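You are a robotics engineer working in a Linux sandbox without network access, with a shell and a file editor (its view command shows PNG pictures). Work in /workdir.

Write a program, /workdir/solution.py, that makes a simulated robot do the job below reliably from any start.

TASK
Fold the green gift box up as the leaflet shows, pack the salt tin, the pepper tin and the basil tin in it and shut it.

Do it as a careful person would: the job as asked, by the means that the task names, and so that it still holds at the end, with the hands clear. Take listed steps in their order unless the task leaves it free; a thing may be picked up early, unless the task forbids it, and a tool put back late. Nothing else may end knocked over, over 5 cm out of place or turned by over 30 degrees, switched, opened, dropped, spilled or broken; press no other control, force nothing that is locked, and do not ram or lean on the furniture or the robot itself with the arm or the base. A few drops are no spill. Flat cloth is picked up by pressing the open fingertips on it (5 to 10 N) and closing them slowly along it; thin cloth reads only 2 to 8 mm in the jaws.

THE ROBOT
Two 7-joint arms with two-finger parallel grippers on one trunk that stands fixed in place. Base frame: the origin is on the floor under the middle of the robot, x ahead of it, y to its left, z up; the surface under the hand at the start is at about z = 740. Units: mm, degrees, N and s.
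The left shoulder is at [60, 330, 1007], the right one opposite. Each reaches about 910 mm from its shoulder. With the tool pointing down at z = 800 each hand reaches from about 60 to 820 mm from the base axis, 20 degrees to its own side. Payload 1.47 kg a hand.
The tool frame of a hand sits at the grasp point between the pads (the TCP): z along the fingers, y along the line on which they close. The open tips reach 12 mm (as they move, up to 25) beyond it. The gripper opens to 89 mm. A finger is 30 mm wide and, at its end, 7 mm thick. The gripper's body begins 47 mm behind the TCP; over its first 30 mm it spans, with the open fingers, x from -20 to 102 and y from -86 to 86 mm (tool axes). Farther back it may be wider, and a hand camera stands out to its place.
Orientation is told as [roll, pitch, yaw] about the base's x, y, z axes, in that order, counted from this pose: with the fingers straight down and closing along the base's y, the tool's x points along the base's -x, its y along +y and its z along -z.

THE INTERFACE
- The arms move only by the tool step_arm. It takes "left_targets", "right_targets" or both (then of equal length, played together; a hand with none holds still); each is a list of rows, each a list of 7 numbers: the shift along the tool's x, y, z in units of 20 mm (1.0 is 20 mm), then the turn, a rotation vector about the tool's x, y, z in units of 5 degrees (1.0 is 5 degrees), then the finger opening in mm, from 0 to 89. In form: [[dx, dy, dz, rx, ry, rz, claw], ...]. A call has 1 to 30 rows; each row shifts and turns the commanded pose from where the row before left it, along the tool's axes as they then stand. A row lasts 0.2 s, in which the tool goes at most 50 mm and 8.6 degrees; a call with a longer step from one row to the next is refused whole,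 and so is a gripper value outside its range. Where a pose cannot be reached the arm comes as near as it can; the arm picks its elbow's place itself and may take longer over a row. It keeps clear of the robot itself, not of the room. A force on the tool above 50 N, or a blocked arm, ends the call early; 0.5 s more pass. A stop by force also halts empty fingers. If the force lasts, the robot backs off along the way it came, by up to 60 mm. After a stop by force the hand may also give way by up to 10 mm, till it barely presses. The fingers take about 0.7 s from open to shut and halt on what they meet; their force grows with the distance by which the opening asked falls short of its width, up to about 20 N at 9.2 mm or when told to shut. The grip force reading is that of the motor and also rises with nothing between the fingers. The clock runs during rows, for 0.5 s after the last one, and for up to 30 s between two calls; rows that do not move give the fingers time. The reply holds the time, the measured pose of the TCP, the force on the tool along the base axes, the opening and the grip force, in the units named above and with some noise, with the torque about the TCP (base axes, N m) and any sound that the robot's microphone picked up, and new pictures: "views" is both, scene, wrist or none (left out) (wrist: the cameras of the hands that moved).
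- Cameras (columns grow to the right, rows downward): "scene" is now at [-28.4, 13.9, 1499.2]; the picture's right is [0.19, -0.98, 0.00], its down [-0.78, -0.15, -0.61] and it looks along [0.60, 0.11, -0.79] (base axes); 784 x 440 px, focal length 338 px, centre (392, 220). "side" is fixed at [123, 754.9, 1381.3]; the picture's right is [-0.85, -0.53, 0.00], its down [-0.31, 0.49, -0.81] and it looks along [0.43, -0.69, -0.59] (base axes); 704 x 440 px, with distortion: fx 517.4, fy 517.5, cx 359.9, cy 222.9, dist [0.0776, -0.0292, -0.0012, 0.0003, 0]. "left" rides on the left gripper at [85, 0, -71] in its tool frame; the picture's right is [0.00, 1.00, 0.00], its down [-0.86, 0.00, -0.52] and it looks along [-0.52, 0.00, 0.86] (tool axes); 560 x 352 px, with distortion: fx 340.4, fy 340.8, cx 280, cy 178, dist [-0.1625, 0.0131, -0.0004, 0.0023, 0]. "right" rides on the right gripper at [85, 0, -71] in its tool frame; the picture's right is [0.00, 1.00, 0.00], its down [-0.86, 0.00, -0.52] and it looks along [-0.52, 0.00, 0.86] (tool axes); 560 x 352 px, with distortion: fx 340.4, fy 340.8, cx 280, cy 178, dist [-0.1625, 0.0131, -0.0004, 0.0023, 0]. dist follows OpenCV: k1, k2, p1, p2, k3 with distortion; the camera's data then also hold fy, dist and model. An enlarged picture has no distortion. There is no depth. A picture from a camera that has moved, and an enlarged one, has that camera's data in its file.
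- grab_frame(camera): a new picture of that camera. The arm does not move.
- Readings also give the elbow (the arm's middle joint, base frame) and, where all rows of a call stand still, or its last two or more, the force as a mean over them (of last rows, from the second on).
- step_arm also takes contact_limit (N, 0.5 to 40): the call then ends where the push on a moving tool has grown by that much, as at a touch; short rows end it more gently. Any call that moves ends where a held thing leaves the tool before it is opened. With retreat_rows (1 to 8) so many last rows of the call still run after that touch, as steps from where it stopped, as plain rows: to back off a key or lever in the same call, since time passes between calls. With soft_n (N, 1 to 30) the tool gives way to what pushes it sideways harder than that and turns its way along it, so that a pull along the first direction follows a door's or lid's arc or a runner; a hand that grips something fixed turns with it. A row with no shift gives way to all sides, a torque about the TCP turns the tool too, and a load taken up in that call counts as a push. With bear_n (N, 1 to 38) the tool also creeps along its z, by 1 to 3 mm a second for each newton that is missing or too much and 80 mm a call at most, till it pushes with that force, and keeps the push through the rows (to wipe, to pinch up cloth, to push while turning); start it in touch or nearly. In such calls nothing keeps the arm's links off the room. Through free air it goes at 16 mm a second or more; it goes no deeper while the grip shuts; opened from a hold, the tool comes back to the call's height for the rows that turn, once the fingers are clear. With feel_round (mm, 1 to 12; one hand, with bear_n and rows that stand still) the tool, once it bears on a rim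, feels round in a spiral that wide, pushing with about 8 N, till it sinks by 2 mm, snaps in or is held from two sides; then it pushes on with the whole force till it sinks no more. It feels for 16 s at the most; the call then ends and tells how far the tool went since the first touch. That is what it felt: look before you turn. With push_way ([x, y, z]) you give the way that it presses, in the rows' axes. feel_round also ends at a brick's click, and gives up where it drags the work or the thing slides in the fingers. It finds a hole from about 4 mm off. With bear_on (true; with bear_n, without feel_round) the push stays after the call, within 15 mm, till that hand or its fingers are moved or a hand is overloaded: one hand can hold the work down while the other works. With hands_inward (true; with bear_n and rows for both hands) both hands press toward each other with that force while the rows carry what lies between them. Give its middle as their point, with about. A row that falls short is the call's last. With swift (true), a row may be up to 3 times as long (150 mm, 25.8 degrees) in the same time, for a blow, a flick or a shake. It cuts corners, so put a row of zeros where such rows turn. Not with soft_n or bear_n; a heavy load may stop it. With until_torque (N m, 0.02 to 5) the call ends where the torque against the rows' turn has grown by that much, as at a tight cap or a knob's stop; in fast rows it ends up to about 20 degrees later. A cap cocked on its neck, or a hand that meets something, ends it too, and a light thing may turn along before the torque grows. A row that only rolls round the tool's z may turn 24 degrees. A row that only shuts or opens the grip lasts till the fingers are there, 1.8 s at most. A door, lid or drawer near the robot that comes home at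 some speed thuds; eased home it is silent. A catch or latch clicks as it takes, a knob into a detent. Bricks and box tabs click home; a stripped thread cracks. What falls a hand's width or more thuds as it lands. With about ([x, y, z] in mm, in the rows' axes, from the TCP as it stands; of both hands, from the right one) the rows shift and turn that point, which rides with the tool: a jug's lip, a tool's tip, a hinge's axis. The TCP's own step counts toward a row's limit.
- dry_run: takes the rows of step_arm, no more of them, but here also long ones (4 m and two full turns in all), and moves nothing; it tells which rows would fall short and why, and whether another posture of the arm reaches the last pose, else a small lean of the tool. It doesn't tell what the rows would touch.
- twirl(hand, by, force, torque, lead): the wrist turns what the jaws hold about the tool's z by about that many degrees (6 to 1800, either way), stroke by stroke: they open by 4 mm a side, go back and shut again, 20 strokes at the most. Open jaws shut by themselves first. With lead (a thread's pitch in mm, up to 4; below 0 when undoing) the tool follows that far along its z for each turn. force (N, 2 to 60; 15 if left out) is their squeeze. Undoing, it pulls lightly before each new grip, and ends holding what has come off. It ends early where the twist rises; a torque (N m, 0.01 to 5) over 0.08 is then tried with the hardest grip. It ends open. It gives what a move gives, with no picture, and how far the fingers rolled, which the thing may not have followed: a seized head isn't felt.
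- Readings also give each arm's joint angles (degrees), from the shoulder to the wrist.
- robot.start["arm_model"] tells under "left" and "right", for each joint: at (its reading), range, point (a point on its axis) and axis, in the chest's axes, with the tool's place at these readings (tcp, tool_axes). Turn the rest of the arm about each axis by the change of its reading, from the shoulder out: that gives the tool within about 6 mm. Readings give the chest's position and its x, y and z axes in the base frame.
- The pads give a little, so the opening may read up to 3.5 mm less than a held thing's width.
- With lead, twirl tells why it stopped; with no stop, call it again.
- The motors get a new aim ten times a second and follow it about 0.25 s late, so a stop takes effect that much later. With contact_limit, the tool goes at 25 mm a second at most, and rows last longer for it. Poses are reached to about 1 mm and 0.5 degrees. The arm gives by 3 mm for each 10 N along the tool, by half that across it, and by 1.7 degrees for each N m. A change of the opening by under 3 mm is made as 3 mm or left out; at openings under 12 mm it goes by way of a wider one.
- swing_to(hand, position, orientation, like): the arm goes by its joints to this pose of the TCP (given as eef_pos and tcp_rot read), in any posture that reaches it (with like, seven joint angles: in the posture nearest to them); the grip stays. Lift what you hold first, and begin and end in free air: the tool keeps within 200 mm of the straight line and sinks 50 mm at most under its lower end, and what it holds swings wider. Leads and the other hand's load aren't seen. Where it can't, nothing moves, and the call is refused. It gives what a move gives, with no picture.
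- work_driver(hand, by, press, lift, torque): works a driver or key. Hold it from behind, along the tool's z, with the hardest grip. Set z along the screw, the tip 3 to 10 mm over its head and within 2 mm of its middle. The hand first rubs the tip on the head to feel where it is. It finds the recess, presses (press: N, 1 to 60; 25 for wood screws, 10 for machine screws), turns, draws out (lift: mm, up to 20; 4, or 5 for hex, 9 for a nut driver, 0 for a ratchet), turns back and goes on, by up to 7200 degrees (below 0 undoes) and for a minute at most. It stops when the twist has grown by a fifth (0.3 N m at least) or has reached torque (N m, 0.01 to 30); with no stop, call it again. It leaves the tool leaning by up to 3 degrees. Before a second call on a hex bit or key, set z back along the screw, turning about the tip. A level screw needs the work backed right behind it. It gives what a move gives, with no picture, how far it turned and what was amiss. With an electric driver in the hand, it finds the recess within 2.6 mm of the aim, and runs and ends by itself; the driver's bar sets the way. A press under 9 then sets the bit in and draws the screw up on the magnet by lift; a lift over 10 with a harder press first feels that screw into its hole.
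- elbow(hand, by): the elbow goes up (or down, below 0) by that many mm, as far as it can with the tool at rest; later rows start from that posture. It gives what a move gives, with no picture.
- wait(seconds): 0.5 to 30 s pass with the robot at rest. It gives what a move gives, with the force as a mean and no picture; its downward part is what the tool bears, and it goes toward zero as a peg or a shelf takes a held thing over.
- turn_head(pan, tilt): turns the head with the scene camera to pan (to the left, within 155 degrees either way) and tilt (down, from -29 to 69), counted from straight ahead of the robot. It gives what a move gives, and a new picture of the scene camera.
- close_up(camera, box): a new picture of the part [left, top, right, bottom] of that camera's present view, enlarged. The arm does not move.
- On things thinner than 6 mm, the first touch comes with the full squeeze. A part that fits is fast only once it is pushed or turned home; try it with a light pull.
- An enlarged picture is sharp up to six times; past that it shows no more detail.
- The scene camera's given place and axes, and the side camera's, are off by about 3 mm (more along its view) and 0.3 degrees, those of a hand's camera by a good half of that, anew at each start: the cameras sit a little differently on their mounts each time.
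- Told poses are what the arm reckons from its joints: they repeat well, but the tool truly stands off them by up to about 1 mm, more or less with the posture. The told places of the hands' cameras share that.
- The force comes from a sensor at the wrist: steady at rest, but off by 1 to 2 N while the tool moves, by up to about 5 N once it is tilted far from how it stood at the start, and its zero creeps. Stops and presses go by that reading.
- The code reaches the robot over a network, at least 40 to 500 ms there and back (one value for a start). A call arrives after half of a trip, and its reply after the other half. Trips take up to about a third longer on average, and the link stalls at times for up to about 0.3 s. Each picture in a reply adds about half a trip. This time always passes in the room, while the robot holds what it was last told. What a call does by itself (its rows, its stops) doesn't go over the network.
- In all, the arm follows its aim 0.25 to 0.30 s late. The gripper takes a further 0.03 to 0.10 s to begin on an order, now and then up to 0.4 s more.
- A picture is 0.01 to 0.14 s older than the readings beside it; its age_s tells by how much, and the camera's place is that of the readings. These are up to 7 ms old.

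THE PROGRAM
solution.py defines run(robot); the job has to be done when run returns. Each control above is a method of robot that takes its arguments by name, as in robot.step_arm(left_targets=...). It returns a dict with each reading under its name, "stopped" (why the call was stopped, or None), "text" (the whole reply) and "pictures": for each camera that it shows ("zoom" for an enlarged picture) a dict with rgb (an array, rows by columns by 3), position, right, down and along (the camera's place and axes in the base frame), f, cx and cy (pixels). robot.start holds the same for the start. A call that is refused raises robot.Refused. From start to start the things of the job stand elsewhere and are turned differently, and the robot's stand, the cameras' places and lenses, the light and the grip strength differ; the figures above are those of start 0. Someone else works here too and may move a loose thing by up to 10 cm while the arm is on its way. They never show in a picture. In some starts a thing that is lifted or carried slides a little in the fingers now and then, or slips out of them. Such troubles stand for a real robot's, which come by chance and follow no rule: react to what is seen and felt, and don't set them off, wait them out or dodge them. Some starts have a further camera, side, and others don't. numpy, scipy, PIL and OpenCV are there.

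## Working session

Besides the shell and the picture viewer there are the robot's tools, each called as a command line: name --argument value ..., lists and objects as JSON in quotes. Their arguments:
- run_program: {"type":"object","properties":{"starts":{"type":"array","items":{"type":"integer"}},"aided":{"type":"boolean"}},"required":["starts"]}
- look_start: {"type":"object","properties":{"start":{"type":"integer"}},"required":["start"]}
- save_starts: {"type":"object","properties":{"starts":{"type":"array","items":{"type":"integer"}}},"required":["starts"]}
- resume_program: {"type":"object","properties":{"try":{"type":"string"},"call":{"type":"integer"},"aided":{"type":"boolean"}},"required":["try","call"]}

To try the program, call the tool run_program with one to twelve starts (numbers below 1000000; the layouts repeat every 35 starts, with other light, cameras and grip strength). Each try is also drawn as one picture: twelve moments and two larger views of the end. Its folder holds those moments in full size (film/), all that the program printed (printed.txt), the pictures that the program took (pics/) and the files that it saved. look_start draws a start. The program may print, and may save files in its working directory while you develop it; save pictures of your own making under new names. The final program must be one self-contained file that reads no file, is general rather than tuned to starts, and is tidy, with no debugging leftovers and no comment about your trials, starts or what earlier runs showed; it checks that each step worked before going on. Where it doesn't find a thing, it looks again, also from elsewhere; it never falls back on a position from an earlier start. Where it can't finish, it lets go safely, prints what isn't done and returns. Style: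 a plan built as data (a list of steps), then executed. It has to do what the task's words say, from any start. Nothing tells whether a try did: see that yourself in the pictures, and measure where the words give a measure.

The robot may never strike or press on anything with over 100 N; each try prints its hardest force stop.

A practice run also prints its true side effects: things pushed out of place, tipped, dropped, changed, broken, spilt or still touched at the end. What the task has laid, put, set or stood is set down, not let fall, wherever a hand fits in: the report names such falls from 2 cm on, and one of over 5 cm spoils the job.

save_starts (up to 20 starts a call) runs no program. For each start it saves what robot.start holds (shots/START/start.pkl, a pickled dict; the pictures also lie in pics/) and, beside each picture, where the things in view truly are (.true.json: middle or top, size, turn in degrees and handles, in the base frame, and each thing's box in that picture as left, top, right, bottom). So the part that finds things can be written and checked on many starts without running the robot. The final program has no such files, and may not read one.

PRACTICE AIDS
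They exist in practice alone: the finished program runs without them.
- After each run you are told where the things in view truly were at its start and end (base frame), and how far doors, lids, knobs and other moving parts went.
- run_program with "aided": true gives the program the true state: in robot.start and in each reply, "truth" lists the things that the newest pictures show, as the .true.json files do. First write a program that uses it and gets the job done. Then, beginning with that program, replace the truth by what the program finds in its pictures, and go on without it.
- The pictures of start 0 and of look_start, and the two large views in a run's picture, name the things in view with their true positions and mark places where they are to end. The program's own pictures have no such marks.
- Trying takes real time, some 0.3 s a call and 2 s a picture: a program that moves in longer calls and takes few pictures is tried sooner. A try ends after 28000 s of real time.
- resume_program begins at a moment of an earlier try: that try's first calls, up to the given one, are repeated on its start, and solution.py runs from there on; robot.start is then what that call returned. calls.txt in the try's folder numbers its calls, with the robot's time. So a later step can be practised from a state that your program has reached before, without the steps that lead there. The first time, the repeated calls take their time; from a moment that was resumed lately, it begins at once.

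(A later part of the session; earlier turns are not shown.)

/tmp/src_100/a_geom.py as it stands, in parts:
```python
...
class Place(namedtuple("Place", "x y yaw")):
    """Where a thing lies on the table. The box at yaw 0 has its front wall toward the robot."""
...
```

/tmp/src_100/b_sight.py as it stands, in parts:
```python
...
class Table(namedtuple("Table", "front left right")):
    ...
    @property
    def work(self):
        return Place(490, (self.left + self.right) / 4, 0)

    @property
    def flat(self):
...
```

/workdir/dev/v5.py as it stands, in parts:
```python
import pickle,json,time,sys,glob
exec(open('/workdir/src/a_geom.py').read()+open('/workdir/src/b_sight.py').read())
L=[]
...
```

View /workdir/runs/100_start22/pics/009_zoom.png

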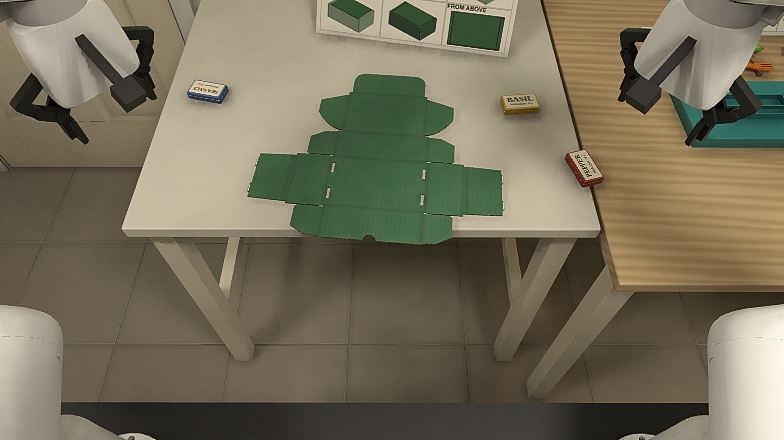

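```bash
cd /workdir; cat src/c_arms.py; cat src/f_fold.py
```

```text
# ---------------------------------------------------------------- arms

ONE_CARD, DOUBLE_WALL, ONE_TIN = (1.2, 6), (6, 14), (35, 45)


class Pose(namedtuple("Pose", "point axes gap")):
    """A place of the TCP, the tool's axes and the finger opening."""

    def moved(self, offset):
        return self._replace(point=self.point + offset)

    def backed(self, distance):
        return self.moved(-self.axes[:, 2] * distance)

    def opened(self, gap):
        return self._replace(gap=gap)


def tip_pose(tip, axes, gap=0):
    """The pose that has the middle between the fingertips at a point."""
    return Pose(tip - axes[:, 2] * tip_reach(gap), axes, gap)


def from_shoulder(hand, point):
    return vec(point[0] - 60, point[1] + SIGN[hand] * 330, 0)


def table_pose(hand, point, axes, gap):
    """Fingers with their lowest corner at a point's height, leant in where it is far to reach."""
    outward = from_shoulder(hand, point)
    axes = turn_about(np.cross(outward, Z), np.clip((norm(outward) - 680) / 6, 0, 14)) @ axes
    return tip_pose(point + Z * (abs(axes[2, :2]) @ (16, gap / 2 + 6.5)), axes, gap)


class Arms:
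    """Moves the hands through poses given in the base frame."""

    REST_JOINTS = [-75.0, 45.0, 85.0, 130.0, -45.0, 65.0, -90.0]

    def __init__(self, robot):
        self.robot = robot
        self.reading = dict(robot.start)
        self.clicks = 0
        self.opening = dict.fromkeys(HANDS, 30)
        self.aim = {hand: self.measured(hand, min(self.gap(hand), 89)) for hand in HANDS}

    def call(self, control, **arguments):
        try:
            reply = getattr(self.robot, control)(**arguments)
        except self.robot.Refused as refusal:
            raise Trouble(f"{control} was refused: {refusal}") from None
        self.reading.update(reply)
        self.clicks += reply["text"].count("click")
        return reply

    def gap(self, hand):
        return max(float(self.reading[f"{hand}_finger_gap"]), 0.0)

    def force(self, hand):
        return vec(*self.reading[f"{hand}_wrist_force"])

    def measured(self, hand, gap):
        """Where the hand is, less what the arm gives under its load."""
        axes = from_rpy(*self.reading[f"{hand}_tcp_rot"])
        give = axes @ (axes.T @ self.force(hand) * (0.15, 0.15, 0.3))
        return Pose(vec(*self.reading[f"{hand}_eef_pos"]) - give, axes, gap)

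    def path(self, hand, poses, step=40):
        """The poses with rows of at most step mm and 8 degrees between them."""
        rows, last = [], self.aim[hand]
        for pose in poses:
            shift = pose.point - last.point
            turn = Rotation.from_matrix(last.axes.T @ pose.axes).as_rotvec()
            count = max(1, int(np.ceil(max(norm(shift) / step, np.degrees(norm(turn)) / 8))))
            rows += [Pose(last.point + shift * t, last.axes @ Rotation.from_rotvec(turn * t).as_matrix(), pose.gap)
                     for t in np.arange(1, count + 1) / count]
            last = pose
        return rows

    def targets(self, hand, poses):
        rows, last = [], self.aim[hand]
        for pose in poses:
            shift = last.axes.T @ (pose.point - last.point)
            turn = Rotation.from_matrix(last.axes.T @ pose.axes).as_rotvec(degrees=True)
            rows.append([float(value) for value in (*shift / 20, *turn / 5, np.clip(pose.gap, 0, 89))])
            last = pose
        return rows

    def play(self, poses, step=40, loose=False, **options):
        """Moves hands together, each through its list of poses; tells whether a touch ended it.

        A call that falls a little short of a row is taken up again, a few times at most.
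        """
        for _ in range(6 + max(map(len, poses.values())) // 30):
            paths = {hand: self.path(hand, way, step) for hand, way in poses.items()}
            length = max(map(len, paths.values()))
            paths = {hand: path + path[-1:] * (length - len(path)) for hand, path in paths.items()}
            rows = {f"{hand}_targets": self.targets(hand, path[:30]) for hand, path in paths.items()}
            reply = self.call("step_arm", **rows, **options)
            stop = reply["stopped"] or ""
            short = re.search(r"\(row (\d+):.*short by ([\d.]+) mm and ([\d.]+)", reply["text"])
            ended = re.search(r"row (\d+)", stop) or short
            done = int(ended[1]) if ended else min(length, 30)
            for hand, path in paths.items():
                last = path[done - 1]
                self.aim[hand] = self.measured(hand, last.gap) if ended or "bear_n" in options else last
            if "as much as was asked" in stop:
                return True
            if stop and "held thing" not in stop:
                raise Trouble(stop)
            if done == length and not stop:
                if not short or max(float(short[2]), float(short[3])) < 8:
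                    return False
                break
            poses = {hand: path[done - bool(stop):] for hand, path in paths.items()}
        if not loose:
            raise Trouble("a pose is out of reach")
        return False

    def move(self, hand, *poses, **options):
        return self.play({hand: poses}, **options)

    def shift(self, hand, offset, **options):
        return self.move(hand, self.aim[hand].moved(offset), **options)

    def grip(self, hand, gap):
        self.move(hand, *[self.aim[hand].opened(gap)] * 3)

    def check_hold(self, hand, thickness):
        if not thickness[0] <= self.gap(hand) <= thickness[1]:
            raise Trouble(f"the {hand} hand has no proper hold")

    def slide_on(self, hand, pose, thickness=ONE_CARD):
        """Slides the open fingers over something as far as a pose, and shuts them on it."""
        self.opening[hand] = self.aim[hand].gap
        if self.move(hand, pose.opened(self.opening[hand]), step=20, contact_limit=6):
            raise Trouble(f"the {hand} hand met something on its way")
        self.grip(hand, pose.gap)
        self.wait(0.5)
        self.check_hold(hand, thickness)

    def take(self, hand, pose, gap, run_in, height, thickness=ONE_CARD):
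        self.approach(hand, pose.backed(run_in).opened(gap), height)
        self.slide_on(hand, pose, thickness)

    def release(self, hand, gap, run_out):
        self.grip(hand, gap)
        self.move(hand, self.aim[hand].backed(run_out), loose=True)

    def touch_down(self, hand, pose, limit, slow_from=8):
        """Lowers the hand to a little below a pose, slowly at the end; tells whether it touched."""
        return self.move(hand, *[pose.moved(Z * height) for height in span(slow_from, -7, 1.7)], contact_limit=limit)

    def hold_down(self, hand, pose, force, height):
        self.approach(hand, pose.moved(Z * 15), height)
        if not self.touch_down(hand, pose, 3):
            raise Trouble(f"the {hand} hand found nothing to hold down")
        self.press(hand, force, bear_on=True)

    def bend(self, hand, pose_at, start, top, end, dwell=8):
        """Takes a flap along its arc to top, lets the crease set, and follows it as it springs back."""
        try:
            self.move(hand, *map(pose_at, span(start, top, 8)), step=12)
            self.wait(dwell)
        finally:
            reached = min(span(end, top, 2), key=lambda angle: norm(pose_at(angle).point - self.aim[hand].point))
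            self.move(hand, *map(pose_at, span(reached, end, 10)), step=15)

    def downward(self, hand):
        return (self.aim[hand].axes.T @ -Z).tolist()

    def press(self, hand, force, gap=0, rows=2, **options):
        self.move(hand, *[self.aim[hand].opened(gap)] * rows, bear_n=force, push_way=self.downward(hand), **options)

    def wait(self, seconds):
        self.call("wait", seconds=seconds)

    def lift(self, hand, height):
        rise = TABLE_Z + height - self.aim[hand].point[2]
        if rise > 1:
            self.shift(hand, Z * rise, loose=True)

    def approach(self, hand, pose, height):
        """Goes to a pose from above, travelling at least height over the table."""
        self.lift(hand, height)
        if pose.point[2] < TABLE_Z + height:
            self.move(hand, pose.moved(Z * (TABLE_Z + height - pose.point[2])), loose=True)
        self.move(hand, pose)

    def set_elbow(self, hand, height):
        rise = TABLE_Z + height - self.reading[f"{hand}_elbow"][2]
        if abs(rise) > 20:
            self.call("elbow", hand=hand, by=float(rise))

    def reaches(self, hand, *poses):
        reply = self.call("dry_run", **{f"{hand}_targets": self.targets(hand, poses)})
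        return "fall short" not in reply["text"]

    def rest(self, *hands):
        """Takes the hands up and out of the head's view, each arm in its home posture."""
        for hand in hands:
            pose = Pose(vec(440, -SIGN[hand] * 340, TABLE_Z + 280), from_rpy(0, 0, -SIGN[hand] * 50),
                        self.aim[hand].gap)
            if norm(pose.point - self.aim[hand].point) > 1:
                self.lift(hand, 280)
                self.move(hand, pose, loose=True)
                for _ in range(3):
                    with contextlib.suppress(Trouble):
                        self.call("swing_to", hand=hand, position=pose.point.tolist(),
                                  orientation=to_rpy(pose.axes), like=self.REST_JOINTS)
                        self.aim[hand] = pose
                        break


Stance = namedtuple("Stance", "origin axes")


def rolled(place, hand, angle, pivot):
    """The box rolled about a line that runs along v, pivot mm out on a hand's side."""
    turn = turn_about(place.axes @ Y, SIGN[hand] * angle)
    point = place.points((SIGN[hand] * pivot, 0, 0))
    return Stance(point + turn @ (place.origin - point), turn @ place.axes)


class Side:
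    """The box frame as one hand uses it, mirrored so that u grows toward that hand's side."""

    def __init__(self, hand, box):
        self.origin, self.axes = box.origin, box.axes * (SIGN[hand], 1, 1)

    def way(self, u, v, z):
        return self.axes @ vec(u, v, z)

    def tool(self, along, camera_side):
        return tool_axes(self.axes @ along, self.axes @ camera_side)

    def lean(self, turn=0, out=0, back=0):
        """Fingers down with the camera toward the robot, turned inward, then leant out and back."""
        along = -vec(tan(out), tan(back), 1)
        axis = np.cross(-Z, along) / norm(along)
        tilt = turn_about(axis, np.degrees(np.arcsin(norm(axis)))) if norm(axis) > 1e-6 else np.eye(3)
        return self.tool(along, tilt @ vec(-sin(turn), -cos(turn), 0))

    def pose(self, tip, axes, gap=0, facing=None):
        """The fingertips' middle at tip, or their corner that stands out toward facing."""
        point = self.origin + self.axes @ np.asarray(tip, float)
        if facing is not None:
            corner = np.clip(8 * axes.T @ self.way(*facing), -1, 1)
            point = point - axes @ (corner * (15.5, gap / 2 + 6, 0))
        return tip_pose(point, axes, gap)


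# ---------------------------------------------------------------- front wall, back wall and ears

def fold_front(job):
    """Gets a fingertip under the jutting front wall and bends it over while the floor is held."""
    arms, holder, side = job.arms, job.side(LEFT), job.side(RIGHT)

    def pose_at(angle):
        along, inward = vec(0, -cos(angle), sin(angle)), vec(0, sin(angle), cos(angle))
        if angle < 56:
            edge = vec(35, -54, CARD / 2) + along * 62.5 - inward * CARD / 2
            return side.pose(edge + 24 * vec(0, sin(25), -cos(25)), side.lean(90, 12, -25),
                             facing=(0, cos(25), sin(25)))
        tip = vec(35, -54, CARD / 2) + along * np.interp(angle, (55, 90), (40, 50)) - inward * CARD / 2
        return side.pose(tip, side.lean(90, 12, np.interp(angle, (55, 110), (-35, -17))), facing=Y)

    start = max(0, job.angles["front"] - 20) if job.angles["front"] > 45 else 0
    arms.hold_down(LEFT, holder.pose((15, 25, CARD), holder.lean(90, 20, 25), facing=-Z), 22, 120)
    arms.approach(RIGHT, pose_at(start).moved(side.way(0, -18, -9)), 60)
    arms.move(RIGHT, pose_at(start).moved(-Z * 9), step=10)
    arms.bend(RIGHT, pose_at, start, job.top_angle("front", 155, 88), 60)
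    arms.rest(RIGHT)
    arms.shift(LEFT, Z * 25, step=6)


def front_grip(side, wall=90, out=30):
    """The grip on the front wall, from above and leant out to the hand's side."""
    up = vec(0, -cos(wall), sin(wall))
    return side.pose(vec(38, -54, CARD / 2) + up * 33, side.tool(-up * cos(out) - X * sin(out), -X))


def hold_front(job, hand, goal=None, out=30):
    """Takes the front wall, sets it upright and slides the box by it to a place."""
    arms = job.arms
    arms.take(hand, front_grip(job.side(hand), job.angles["front"], out), 40, 55, 140)
    job.place = goal or job.table.work
    arms.move(hand, front_grip(job.side(hand), 90, out).moved(Z), front_grip(job.side(hand), 90, out), step=15)
    arms.check_hold(hand, ONE_CARD)


def centre_box(job):
    """Brings the box back to its place if it has been moved."""
    if apart(job.place, job.table.work) > 25 or abs(wrap(job.place.yaw)) > 8:
        hand = nearer_hand(job.place)
        hold_front(job, hand, out=0)
        job.arms.release(hand, 30, 70)
        job.arms.rest(hand)
        job.look()


def lid_hinge(wall, pull=0):
    """Where the lid's crease is, as (v, z), with the back wall at an angle."""
    return vec(54 + 63 * cos(wall) - pull, CARD / 2 + 63 * sin(wall))


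def wing_grip(side, hinge, slope, skew):
    """The grip on a flat lid wing from the side, skewed toward the lid's top; the lid rises at slope."""
    along = vec(0, cos(slope), sin(slope))
    return side.pose(vec(88, *hinge) + along * 55, side.tool(-X * cos(skew) - along * sin(skew), along))


def upright_grip(side, wall, lid, skew=30):
    return wing_grip(side, lid_hinge(wall), wall + lid, skew)


def hold_wing(job, hand):
    job.arms.take(hand, upright_grip(job.side(hand), job.angles["back"], job.angles["lid"]), 85, 87, 230)


def lift_back(job):
    """Rolls the box so that a wing comes off the table, takes it, and draws the back wall up."""
    arms, wall, lid = job.arms, job.angles["back"], job.angles["lid"]
    most = min(28, 28 - wall / 2)
    hold_front(job, LEFT, job.table.flat, out=0)

    def side(hand, roll):
        return Side(hand, rolled(job.place, LEFT, min(roll, most), 135))

    grip = upright_grip(side(RIGHT, most), wall, lid, 0)
    arms.approach(RIGHT, grip.backed(87).opened(60), 200)
    arms.call("elbow", hand=RIGHT, by=100)
    arms.move(LEFT, *[front_grip(side(LEFT, roll), out=0) for roll in span(4, most, 4)])
    arms.check_hold(LEFT, ONE_CARD)
    arms.slide_on(RIGHT, grip)
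    way = [(28 - 22 * t, vec(-54 + 171 * cos(16.4 * t), CARD / 2 + 171 * sin(16.4 * t)), 28 * t)
           for t in np.linspace(0.15, 1, 7)]
    way += [(6, vec(v, 49.6), slope) for v, slope in ((104, 31), (98, 36), (94, 44), (91, 52))]
    way += [(max(0, 18.5 - angle / 4), lid_hinge(angle, 2.5) + (0, 1), angle + 8) for angle in range(56, 93, 6)]
    way = [row for row in way if row[2] >= wall + lid]
    arms.play({LEFT: [front_grip(side(LEFT, roll), out=0) for roll, _, _ in way],
               RIGHT: [wing_grip(side(RIGHT, roll), hinge, slope, 0) for roll, hinge, slope in way]}, step=15)
    arms.check_hold(RIGHT, ONE_CARD)
    arms.grip(RIGHT, 13)
    arms.move(RIGHT, upright_grip(job.side(RIGHT), 92, 8).opened(13))
    arms.grip(RIGHT, 0)
    arms.check_hold(RIGHT, ONE_CARD)
    arms.release(LEFT, 30, 50)
    arms.shift(LEFT, job.side(LEFT).way(200, -60, 40))
    job.angles.update(back=92, lid=8)


def fold_back(job):
    """Bends the back wall over by the lid's wing, the elbow low so that the wrist can roll that far."""
    arms = job.arms
    if job.angles["back"] < 40:
        lift_back(job)
    else:
        centre_box(job)
        hold_wing(job, RIGHT)
    side, start, lid = job.side(RIGHT), job.angles["back"], job.angles["lid"]
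    arms.set_elbow(RIGHT, 410)
    arms.bend(RIGHT, lambda wall: upright_grip(side, wall, np.interp(wall, (start, 140), (lid, 4))),
              start, min(job.top_angle("back", 142, 80), 150), 90, dwell=20)
    arms.check_hold(RIGHT, ONE_CARD)
    arms.release(RIGHT, 70, 87)


def fold_ear(job, hand, wall, first_top):
    """Sweeps an ear inward with the shut fingers; the back one is reached from under the wing."""
    arms, side, name = job.arms, job.side(hand), f"{hand} {wall} ear"
    toward, stand = (1, job.angles["back"]) if wall == "back" else (-1, 90)
    up, inward = vec(0, toward * cos(stand), sin(stand)), vec(0, -toward * sin(stand), cos(stand))

    def pose_at(angle):
        along, facing = X * cos(angle) + inward * sin(angle), inward * cos(angle) - X * sin(angle)
        u, v, _ = vec(85, toward * 54, 0) + up * 20 + along * 36 - facing * CARD / 2
        axes = (side.lean(30, np.interp(angle, (20, 50), (50, 35)), -22) if wall == "back"
                else side.lean(90, 8, np.interp(angle, (0, 90, 130), (-12, 0, 8))))
        return side.pose((u, v, 20), axes, facing=facing)

    start, aside = (-25, side.way(60, 0, 30)) if wall == "back" else (-48, 0)
    arms.approach(hand, pose_at(start).moved(aside), 170)
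    arms.bend(hand, pose_at, start, job.top_angle(name, first_top, 88), 70)
    arms.shift(hand, side.way(30, 0, 0))
    arms.shift(hand, side.way(50, 0, 90))


EAR_RANGE = (78, 100)


def fold_ears(job, hand):
    hold_front(job, OTHER[hand])
    for wall, first_top in (("back", 156), ("front", 148)):
        if job.angles[f"{hand} {wall} ear"] < EAR_RANGE[0]:
            fold_ear(job, hand, wall, first_top)
    job.arms.rest(hand)
    job.arms.release(OTHER[hand], 30, 75)


# ---------------------------------------------------------------- the double side walls

SIDE_HINGE = vec(88.3, 0, CARD / 2)


def side_finger(side, point, facing, lean, gap, back=0):
    """The upper finger's leading edge at a point, the hand leant outward and toward the robot."""
    upper, shaft = vec(-cos(lean), 0, sin(lean)), vec(sin(lean), 0, cos(lean))
    tip = point - upper * (gap / 2 + 6.5 * (upper @ facing > 0)) + shaft * 16 * sin(back) + Y * (4 + 0.7 * back)
    return side.pose(tip, side.lean(0, lean) @ turn_about(Y, -back), gap)


def lifting(side, angle):
    """Shut fingers under the far end of the whole side, which stands at an angle."""
    along, inward = vec(cos(angle), 0, sin(angle)), vec(-sin(angle), 0, cos(angle))
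    end = SIDE_HINGE + along * 131 - inward * CARD / 2
    tip = end - 27 * (vec(sin(45), 0, cos(45)) if angle < 45 else along)
    return side_finger(side, tip, inward, np.interp(angle, (45, 80), (45, 60)), 0)


def curling(side, angle):
    """One finger keeps the outer wall upright while the other turns the inner wall in by angle."""
    top = np.interp(angle, (0, 80), (0, 66))
    along, inward = vec(-sin(angle), 0, cos(angle)), vec(-cos(angle), 0, -sin(angle))
    tip = (SIDE_HINGE + Z * 63 + vec(-sin(top), 0, cos(top)) * 6.9
           + along * np.interp(angle, (90, 170), (36, 46)) - inward * CARD / 2)
    lean = min(60, 90 - angle / 2)
    gap = (89.6 - tip[0]) / cos(lean) if angle >= 60 else 70
    return side_finger(side, tip, inward, lean, gap, np.interp(angle, (10, 80), (0, 30)))


def straddling(side, u):
    """Wide open fingers about a creased side that has sprung back, the lower one at u."""
    return side_finger(side, vec(u - 62.2, 0, 100), -Z, 45, 88, 30)


def wall_grip(side, gap=0, height=22):
    return side.pose((85, 25, height), side.lean(0, 0, -30), gap)


def hold_wall(job, hand):
    job.arms.take(hand, wall_grip(job.side(hand)), 30, 75, 200, DOUBLE_WALL)


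def raise_side(job, hand, held_at):
    """Stands a side up. To get under a flat one, the other hand, holding at held_at, tilts the box."""
    arms, side, holder = job.arms, job.side(hand), OTHER[hand]
    if job.angles[f"{hand} outer"] > 35:
        arms.approach(hand, straddling(side, 140).moved(side.way(40, 0, 40)), 200)
        arms.move(hand, straddling(side, 140), straddling(side, 90), curling(side, 100), step=15)
        return
    start = min(max(15, job.angles[f"{hand} outer"] - 10), 20)
    arms.approach(hand, lifting(side, start).moved(side.way(25, 0, 8)), 140)
    arms.move(holder, *[held_at(Side(holder, rolled(job.place, holder, roll, 89))) for roll in (3, 6, 9, 11)])
    arms.move(hand, lifting(side, start), step=15)
    arms.move(holder, *[held_at(Side(holder, rolled(job.place, holder, roll, 89))) for roll in (8, 4, 0)])
    arms.move(hand, *[lifting(side, angle) for angle in span(20, 90, 5)])
    arms.move(hand, *[curling(side, angle) for angle in (0, 0, *span(0, 100, 10))], step=10)


def curl(job, hand, start, end):
    job.arms.move(hand, *[curling(job.side(hand), angle) for angle in span(start, end, 8)], step=10)


def leave_sprung(job, hand):
    side = job.side(hand)
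    job.arms.move(hand, straddling(side, 90), straddling(side, 140), step=20)
    job.arms.shift(hand, side.way(50, 0, 60))


def crease_side(job, hand):
    """Creases a side's three folds, so that it stays up and can be taken again from above."""
    hold_front(job, OTHER[hand])
    raise_side(job, hand, front_grip)
    curl(job, hand, 100, 168)
    job.arms.wait(3)
    curl(job, hand, 168, 100)
    leave_sprung(job, hand)
    job.angles.update({f"{hand} outer": 50, f"{hand} top": 50, f"{hand} inner": 45})
    job.arms.rest(hand)
    job.arms.release(OTHER[hand], 30, 75)


def press_home(job, hand):
    """Curls the inner wall in and presses the double wall down till both its tabs have clicked.

    The palm sets the tabs on the floor, a squeeze slides them to their slots, and as the fingers
    loosen again the whole push goes into them.
    """
    arms, side = job.arms, job.side(hand)
    for push in (30, 34, 37):
        wanted = arms.clicks + 2
        curl(job, hand, 100, 172)
        if arms.gap(hand) < 3 * DOUBLE_WALL[1]:
            arms.move(hand, *[wall_grip(side, 14, 25)] * 2, step=4)
            for force, gap, rows in ((15, 14, 8), (4, 14, 3), (4, 4, 4), (push, 4, 5), (push, 14, 7)):
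                arms.press(hand, force, gap, rows)
            arms.move(hand, wall_grip(side, 14), step=4)
        if arms.clicks >= wanted:
            break
        curl(job, hand, 172, 100)
    else:
        leave_sprung(job, hand)
        raise Trouble(f"the {hand} wall's tabs did not click")
    arms.release(hand, 26, 100)
    home = ["front", "back"] + [name for name in PANELS if name.startswith(hand) and "wing" not in name]
    job.angles.update(dict.fromkeys(home, 90))
    job.loose -= set(home)
    job.latched.add(hand)


def latch_first_side(job, hand):
    """Creases a side and latches it while the other hand holds a wing.

    The back wall leans out at first, so that its ear stands up and makes the inner crease take
    most of the bend; then it is set upright, and the side closes over the ear.
    """
    arms, holder = job.arms, OTHER[hand]
    centre_box(job)
    hold_wing(job, holder)
    wall, lid = min(job.angles["back"], 76), job.angles["lid"]
    arms.move(holder, upright_grip(job.side(holder), wall, lid), step=8)
    raise_side(job, hand, lambda side: upright_grip(side, wall, lid))
    curl(job, hand, 100, 165)
    curl(job, hand, 165, 100)
    arms.move(holder, upright_grip(job.side(holder), 91, 2), step=5)
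    arms.check_hold(holder, ONE_CARD)
    press_home(job, hand)
    arms.rest(hand)
    arms.release(holder, 70, 87)


def latch_second_side(job, hand):
    centre_box(job)
    hold_wall(job, OTHER[hand])
    raise_side(job, hand, wall_grip)
    press_home(job, hand)
    job.arms.rest(hand)
    job.arms.release(OTHER[hand], 26, 100)


def bend_lid_back(job, hand):
    """Bends the lid back, out of the way of the hands."""
    arms = job.arms
    centre_box(job)
    side = job.side(hand)
    hold_wall(job, OTHER[hand])
    hold_wing(job, hand)
    top = job.top_angle("lid", -40, -16)
    arms.bend(hand, lambda lid: upright_grip(side, 90, lid), job.angles["lid"], top, -16, dwell=3)
    arms.release(hand, 60, 87)
    arms.rest(hand)
    arms.release(OTHER[hand], 26, 100)
```

```bash
cd /workdir; cat src/g_lid.py; cat dev/legs.sh dev/st.sh; ls dev
```

```text
# ---------------------------------------------------------------- the lid's flaps

LID_HINGE = vec(0, 52.5, 64)


def lid_axes(angle):
    """Along the lid and its inward normal, at an angle that is 0 upright and 90 shut."""
    return vec(0, -sin(angle), cos(angle)), vec(0, -cos(angle), -sin(angle))


def tuck_grip(side, lid, tuck, out):
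    """The grip on the tuck flap from its free edge, the fingertips out mm from its crease."""
    along, flap = lid_axes(lid)[0], lid_axes(lid + tuck)[0]
    return side.pose(LID_HINGE + X * 25 + along * 105 + flap * out, side.tool(-flap - X * tan(22), -X))


def fold_wing(job, hand):
    """Sweeps a wing inward with level fingers while the other hand holds the lid by its top."""
    arms, holder, lid = job.arms, OTHER[hand], job.angles["lid"]
    centre_box(job)
    side = job.side(hand)
    along, inward = lid_axes(lid)

    def pose_at(angle):
        flap, facing = X * cos(angle) + inward * sin(angle), inward * cos(angle) - X * sin(angle)
        tip = LID_HINGE + X * 77 + along * 60 + flap * 38 - facing * CARD / 2
        return side.pose(tip, side.tool(-X, along), facing=facing)

    arms.take(holder, tuck_grip(job.side(holder), lid, 0, -6), 50, 82, 0)
    arms.approach(hand, pose_at(-22).moved(side.way(50, 0, 0)), 230)
    arms.bend(hand, pose_at, -22, job.top_angle(f"{hand} wing", 149, 90), 70)
    arms.shift(hand, side.way(70, 0, 0))
    arms.rest(hand)
    arms.release(holder, 40, 82)


def fold_tuck(job, hand):
    arms, holder = job.arms, OTHER[hand]
    centre_box(job)
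    side, other, lid, start = job.side(hand), job.side(holder), job.angles["lid"], job.angles["tuck"]
    top = min(job.top_angle("tuck", 118, 62), 130)

    def pose_at(angle):
        return tuck_grip(side, np.interp(angle, (max(start, 30), top), (lid, 93 - top)), angle, 20)

    arms.hold_down(holder, other.pose((85.5, -10, 65.6), other.lean(20, 35), facing=-Z), 18, 160)
    arms.take(hand, pose_at(start), 50, 55, 250)
    arms.bend(hand, pose_at, start, top, 65, dwell=3)
    arms.release(hand, 40, 55)
    job.angles["tuck"] = 60
    arms.rest(hand)
    arms.shift(holder, Z * 25, step=6)


# ---------------------------------------------------------------- packing

PITCH = 12


def packing_pose(side, tip, gap, yaw=0):
    """The hand as it holds a tin over or in the box, pitched away from the lid."""
    return side.pose(tip, turn_about(Z, yaw) @ side.lean(0, 0, -PITCH), 40).opened(gap)


def pack_tin(job, tin, slot):
    """Sets a tin down in the box at u = slot; the hand has room only near the middle."""
    arms = job.arms
    centre_box(job)
    job.find_tins([name for name in TINS if name not in job.packed])
    hand = nearer_hand(job.tins[tin])
    grip = tin_grip(hand, job.tins[tin], PITCH)
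    if cramped(job, tin) or not arms.reaches(hand, grip.backed(100), grip):
        park_tin(job, tin, job.place.points([(u, v, 0) for u in span(-235, 235, 25) for v in span(-250, 300, 25)]))
    pick_tin(job, hand, tin, PITCH)
    side, u = job.side(hand), SIGN[hand] * slot

    def way_in(gap):
        """From the hand's own side, past the wing, over the wall and down."""
        return [packing_pose(side, tip, gap)
                for tip in ((BESIDE_BOX, 15, 84), (210, -17, 84), (52, -17, 84), (u, -10, 80), (u, -1, 54))]

    outward = BESIDE_BOX - SIGN[hand] * job.place.local(job.tins[tin].origin)[0]
    arms.move(hand, arms.aim[hand].moved(side.way(max(outward, 0), 0, 0)), way_in(28)[0])
    arms.check_hold(hand, ONE_TIN)
    arms.move(hand, *way_in(28)[1:], step=25)
    set_down(arms, hand, packing_pose(side, (u, 2, 9), 28), 44)
    arms.move(hand, *way_in(44)[::-1], step=25)


def look_inside(job, tins):
    """Looks straight down into the open box, and notes the tins that lie in it as (u, v, yaw)."""
    job.look()
    job.arms.move(RIGHT, Pose(job.place.points((36, -10, 245)), job.side(RIGHT).lean(90, 31), 89))
    view = job.hand_view(RIGHT)
    job.arms.rest(RIGHT)
    for tin in tins:
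        rough = spot_tin(view, tin, job.place, (86, 58), CARD)
        if rough:
            flat = fit_tin(view, tin, rough, CARD) or rough
            top = flat.points(level_grid(span(-18, 18, 2), span(-33, 33, 2), CARD + TIN_SIZE[2]))
            on_edge = view.sample(view.green(), top).mean() > 0.25
            u, v, _ = job.place.local((rough if on_edge else flat).origin)
            job.packed[tin] = u, v, wrap(flat.yaw - job.place.yaw, 180)


def tin_packed(job, tin, _):
    look_inside(job, [*job.packed, tin])
    return tin in job.packed


def lies_at(job, tin, slot, slant):
    u, v, yaw = job.packed[tin]
    return abs(u - slot) < 6 and v > -7 and abs(yaw) < slant


def slide_tin(job, tin, slot, slant):
    """Drags a packed tin to u = slot.

    One that has fallen in at more than that slant, or leans on the front wall, goes to the
    middle first, where it is gripped and set down square.
    """
    if lies_at(job, tin, slot, slant):
        return
    centre_box(job)
    u, v, yaw = job.packed[tin]
    askew = abs(yaw) >= slant or v < -22
    way = vec(slot / 8 if askew else slot, 3, 0) - (u, v, 0)
    hand = RIGHT if u + way[0] / 2 > 0 else LEFT
    arms, side, u = job.arms, job.side(hand), SIGN[hand] * u
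    if askew and abs(u) < 14:
        lower_onto(arms, hand, packing_pose(side, (u, np.clip(v, -8, 6), 7), 58, np.clip(yaw, -25, 25)))
        arms.move(hand, *[arms.aim[hand].moved(Z * 2).opened(gap) for gap in (58, 50, 42, 28, 28)])
        arms.shift(hand, Z * 10, step=5)
        set_down(arms, hand, packing_pose(side, (SIGN[hand] * slot / 4, 6, 9), 28), 44)
        arms.move(hand, arms.aim[hand].backed(90))
    else:
        top = (u - np.clip(u / 5, 0, 10), np.clip(-16, v - 24, v), CARD + TIN_SIZE[2])
        drag_tin(arms, hand, side.pose(top, side.lean(0, -8, -20), facing=-Z), job.place.axes @ way)


def tin_slid(job, tin, slot, slant):
    look_inside(job, list(job.packed))
    return lies_at(job, tin, slot, slant)


# ---------------------------------------------------------------- shutting

def lid_fingers(side, lid, radius, lean=0, gap=89):
    """One finger on the lid's back, radius from its crease, and the other toward the robot."""
    along, inward = lid_axes(lid)
    tip = LID_HINGE - X * 20 + along * radius + inward * 0.5 - vec(0, cos(lean), sin(lean)) * gap / 2
    return side.pose(tip, side.lean(90, 0, -lean), gap)


def lid_pinch(side, lid, tuck):
    """The fingers squeezing the lid and its tuck flap toward each other like a V."""
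    (along, inward), (flap, under) = lid_axes(lid), lid_axes(lid + tuck)
    across = along * (105 - 72) + flap * 40 - (under + inward) * 0.5
    return lid_fingers(side, lid, 72, np.degrees(np.arctan2(-across[2], -across[1])), norm(across))


def shut_lid(job, hand):
    """Tips the lid forward, bends the tuck flap in behind the front wall, and presses the lid home.

    The other hand's fingertip keeps the box from sliding, first in front of it, then behind it.
    """
    arms, helper = job.arms, OTHER[hand]
    centre_box(job)
    side, other = job.side(hand), job.side(helper)
    front_stop = other.pose((62, -55.3, 54), other.lean(65, 62, -30), facing=Y)
    back_stop = other.pose((50, 54, 35), other.lean(115, 55, 35), facing=-Y)

    def off(stop, u, v):
        return stop.moved(other.way(u, v, u / 9))

    def tipping(lid):
        return lid_fingers(side, lid, np.interp(lid, (-30, 0, 50), (104, 94, 72)), np.interp(lid, (30, 55), (0, -12)))

    start = min(job.angles["lid"] - 14, 40)
    arms.approach(helper, off(front_stop, 60, -25), 150)
    arms.move(helper, off(front_stop, 0, -25), front_stop, step=12)
    arms.approach(hand, tipping(start), 250)
    arms.move(hand, *map(tipping, span(start, 55, 5)), step=12)
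    arms.move(helper, off(front_stop, 0, -25), off(front_stop, 90, -35), off(back_stop, 90, 20), off(back_stop, 0, 20))
    arms.move(helper, back_stop, step=8)
    arms.move(hand, *[lid_fingers(side, 55 - 6 * t, 72, -12 - 6 * t, 89 - 23 * t) for t in np.linspace(0, 1, 9)])
    arms.move(hand, *[lid_pinch(side, 49, tuck) for tuck in (*span(61, 122, 7), 122)], step=12)
    arms.move(hand, *[lid_pinch(side, lid, min(122, 183 - lid)) for lid in (52, 55, 58, 61, 64, 67, 67)], step=12)
    arms.move(hand, *[lid_fingers(side, 67, 72, 36 * (1 - t), 42 + 28 * t) for t in np.linspace(0, 1, 10)])
    arms.move(hand, *[lid_fingers(side, lid, 76, gap=70) for lid in span(68, 91, 2)], step=12)
    arms.wait(3)
    arms.move(hand, *[lid_fingers(side, lid, 76, gap=70) for lid in (88, 84, 78, 70, 60)], step=12)
    job.angles.update({"lid": 90, "tuck": 90})
    arms.move(helper, off(back_stop, 0, 20), off(back_stop, 90, 20))


def open_lid(job, hand):
    """Sweeps a half shut lid open with level fingers, from under its tuck flap or rubbing on its face."""
    arms, holder = job.arms, OTHER[hand]
    side, other = job.side(hand), job.side(holder)

    def pose_at(lid):
        along, inward = lid_axes(lid)
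        tip = LID_HINGE + X * 61 + along * 99.5 + inward * 11
        return side.pose(tip, side.lean(0, 62, -15), facing=lid_axes(lid + 115)[1])

    if job.angles["lid"] > 0:
        arms.hold_down(holder, other.pose((87, -45, 65.6), other.lean(0, 55), facing=-Z), 22, 160)
        arms.approach(hand, pose_at(76).moved(side.way(60, -15, 0)), 120)
        arms.move(hand, pose_at(76).moved(side.way(0, -15, 0)), pose_at(76), step=8)
        arms.bend(hand, pose_at, 76, -42, -16, dwell=3)
        arms.shift(hand, side.way(70, 0, 10), step=10)
        job.angles.update(lid=-16, tuck=65)
        arms.rest(hand)
        arms.shift(holder, Z * 25, step=6)
#!/bin/bash
for d in /workdir/runs/$1*; do echo "$(basename $d): $(awk '/^STEP /{f=($2==2||$2==4); if(f) printf " | S%s",$2} f && /^LOOK/{printf " %s%s%s",$3,$4,$5} f && /shift_blank L.*stopped/{printf " STOP"}' $d/trace.txt)"; done
#!/bin/bash
# st.sh RUN STEP [from,to lines] [width] [keepq]
d=$(ls -d /workdir/runs/$1 | head -1); echo "== $(basename $d)"
awk -v s=$2 '/^STEP /{f=($2==s)} f' $d/trace.txt | { if [ -z "$5" ]; then sed -E 's/ q=\[[^]]*\]//g'; else cat; fi; } | sed -E 's/ t=[0-9.]*//; s/stopped in row ([0-9]+) \([a-z]* hand\): /STOP\1 /; s/, /,/g' | sed -n "${3:-1,40}p" | cut -c1-${4:-170}
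boxmoves.py
build.py
cl.py
cl2.py
e1.py
e10.py
e11.py
e12.py
e13.py
e14.py
e15.py
e16.py
e17.py
e18.py
e19.py
e2.py
e20.py
e21.py
e22.py
e23.py
e24.py
e25.py
e26.py
e27.py
e28.py
e29.py
e3.py
e4.py
e5.py
e6.py
e7.py
e8.py
e9.py
geo.py
hook.py
inb2.py
inbox.py
jumps.py
k2.py
kin.py
lat.sh
layouts.pkl
legs.sh
lib0.py
lib1.py
mont.py
off.py
ov.py
pr.sh
r1.py
reach.py
refit.py
relook.py
s_back.py
s_ears.py
s_edge.py
s_front.py
s_lid.py
s_shift.py
s_side.py
s_tin.py
st.sh
sub.py
t1.py
t2.py
t3.py
t4.py
t5.py
t6.py
top.py
tr.sh
util.py
v1.py
v2.py
v3.py
v4.py
v5.py
walk.py
x.sh
x1.py
x2.py
x3.py
x4.py
x5.py
y.sh
z.sh
```

```bash
cd /workdir; python3 - <<'EOF'
p='src/b_sight.py'; s=open(p).read()
s=s.replace('''    def work(self):
        return Place(490, (self.left + self.right) / 4, 0)
''','''    def work(self):
        """Where both hands have room to turn, and the box stands well on the table."""
        return Place(max(490, self.front + 100), (self.left + self.right) / 4, 0)
''')
open(p,'w').write(s)
EOF
python3 dev/build.py dev
```

```text
(no output)
```

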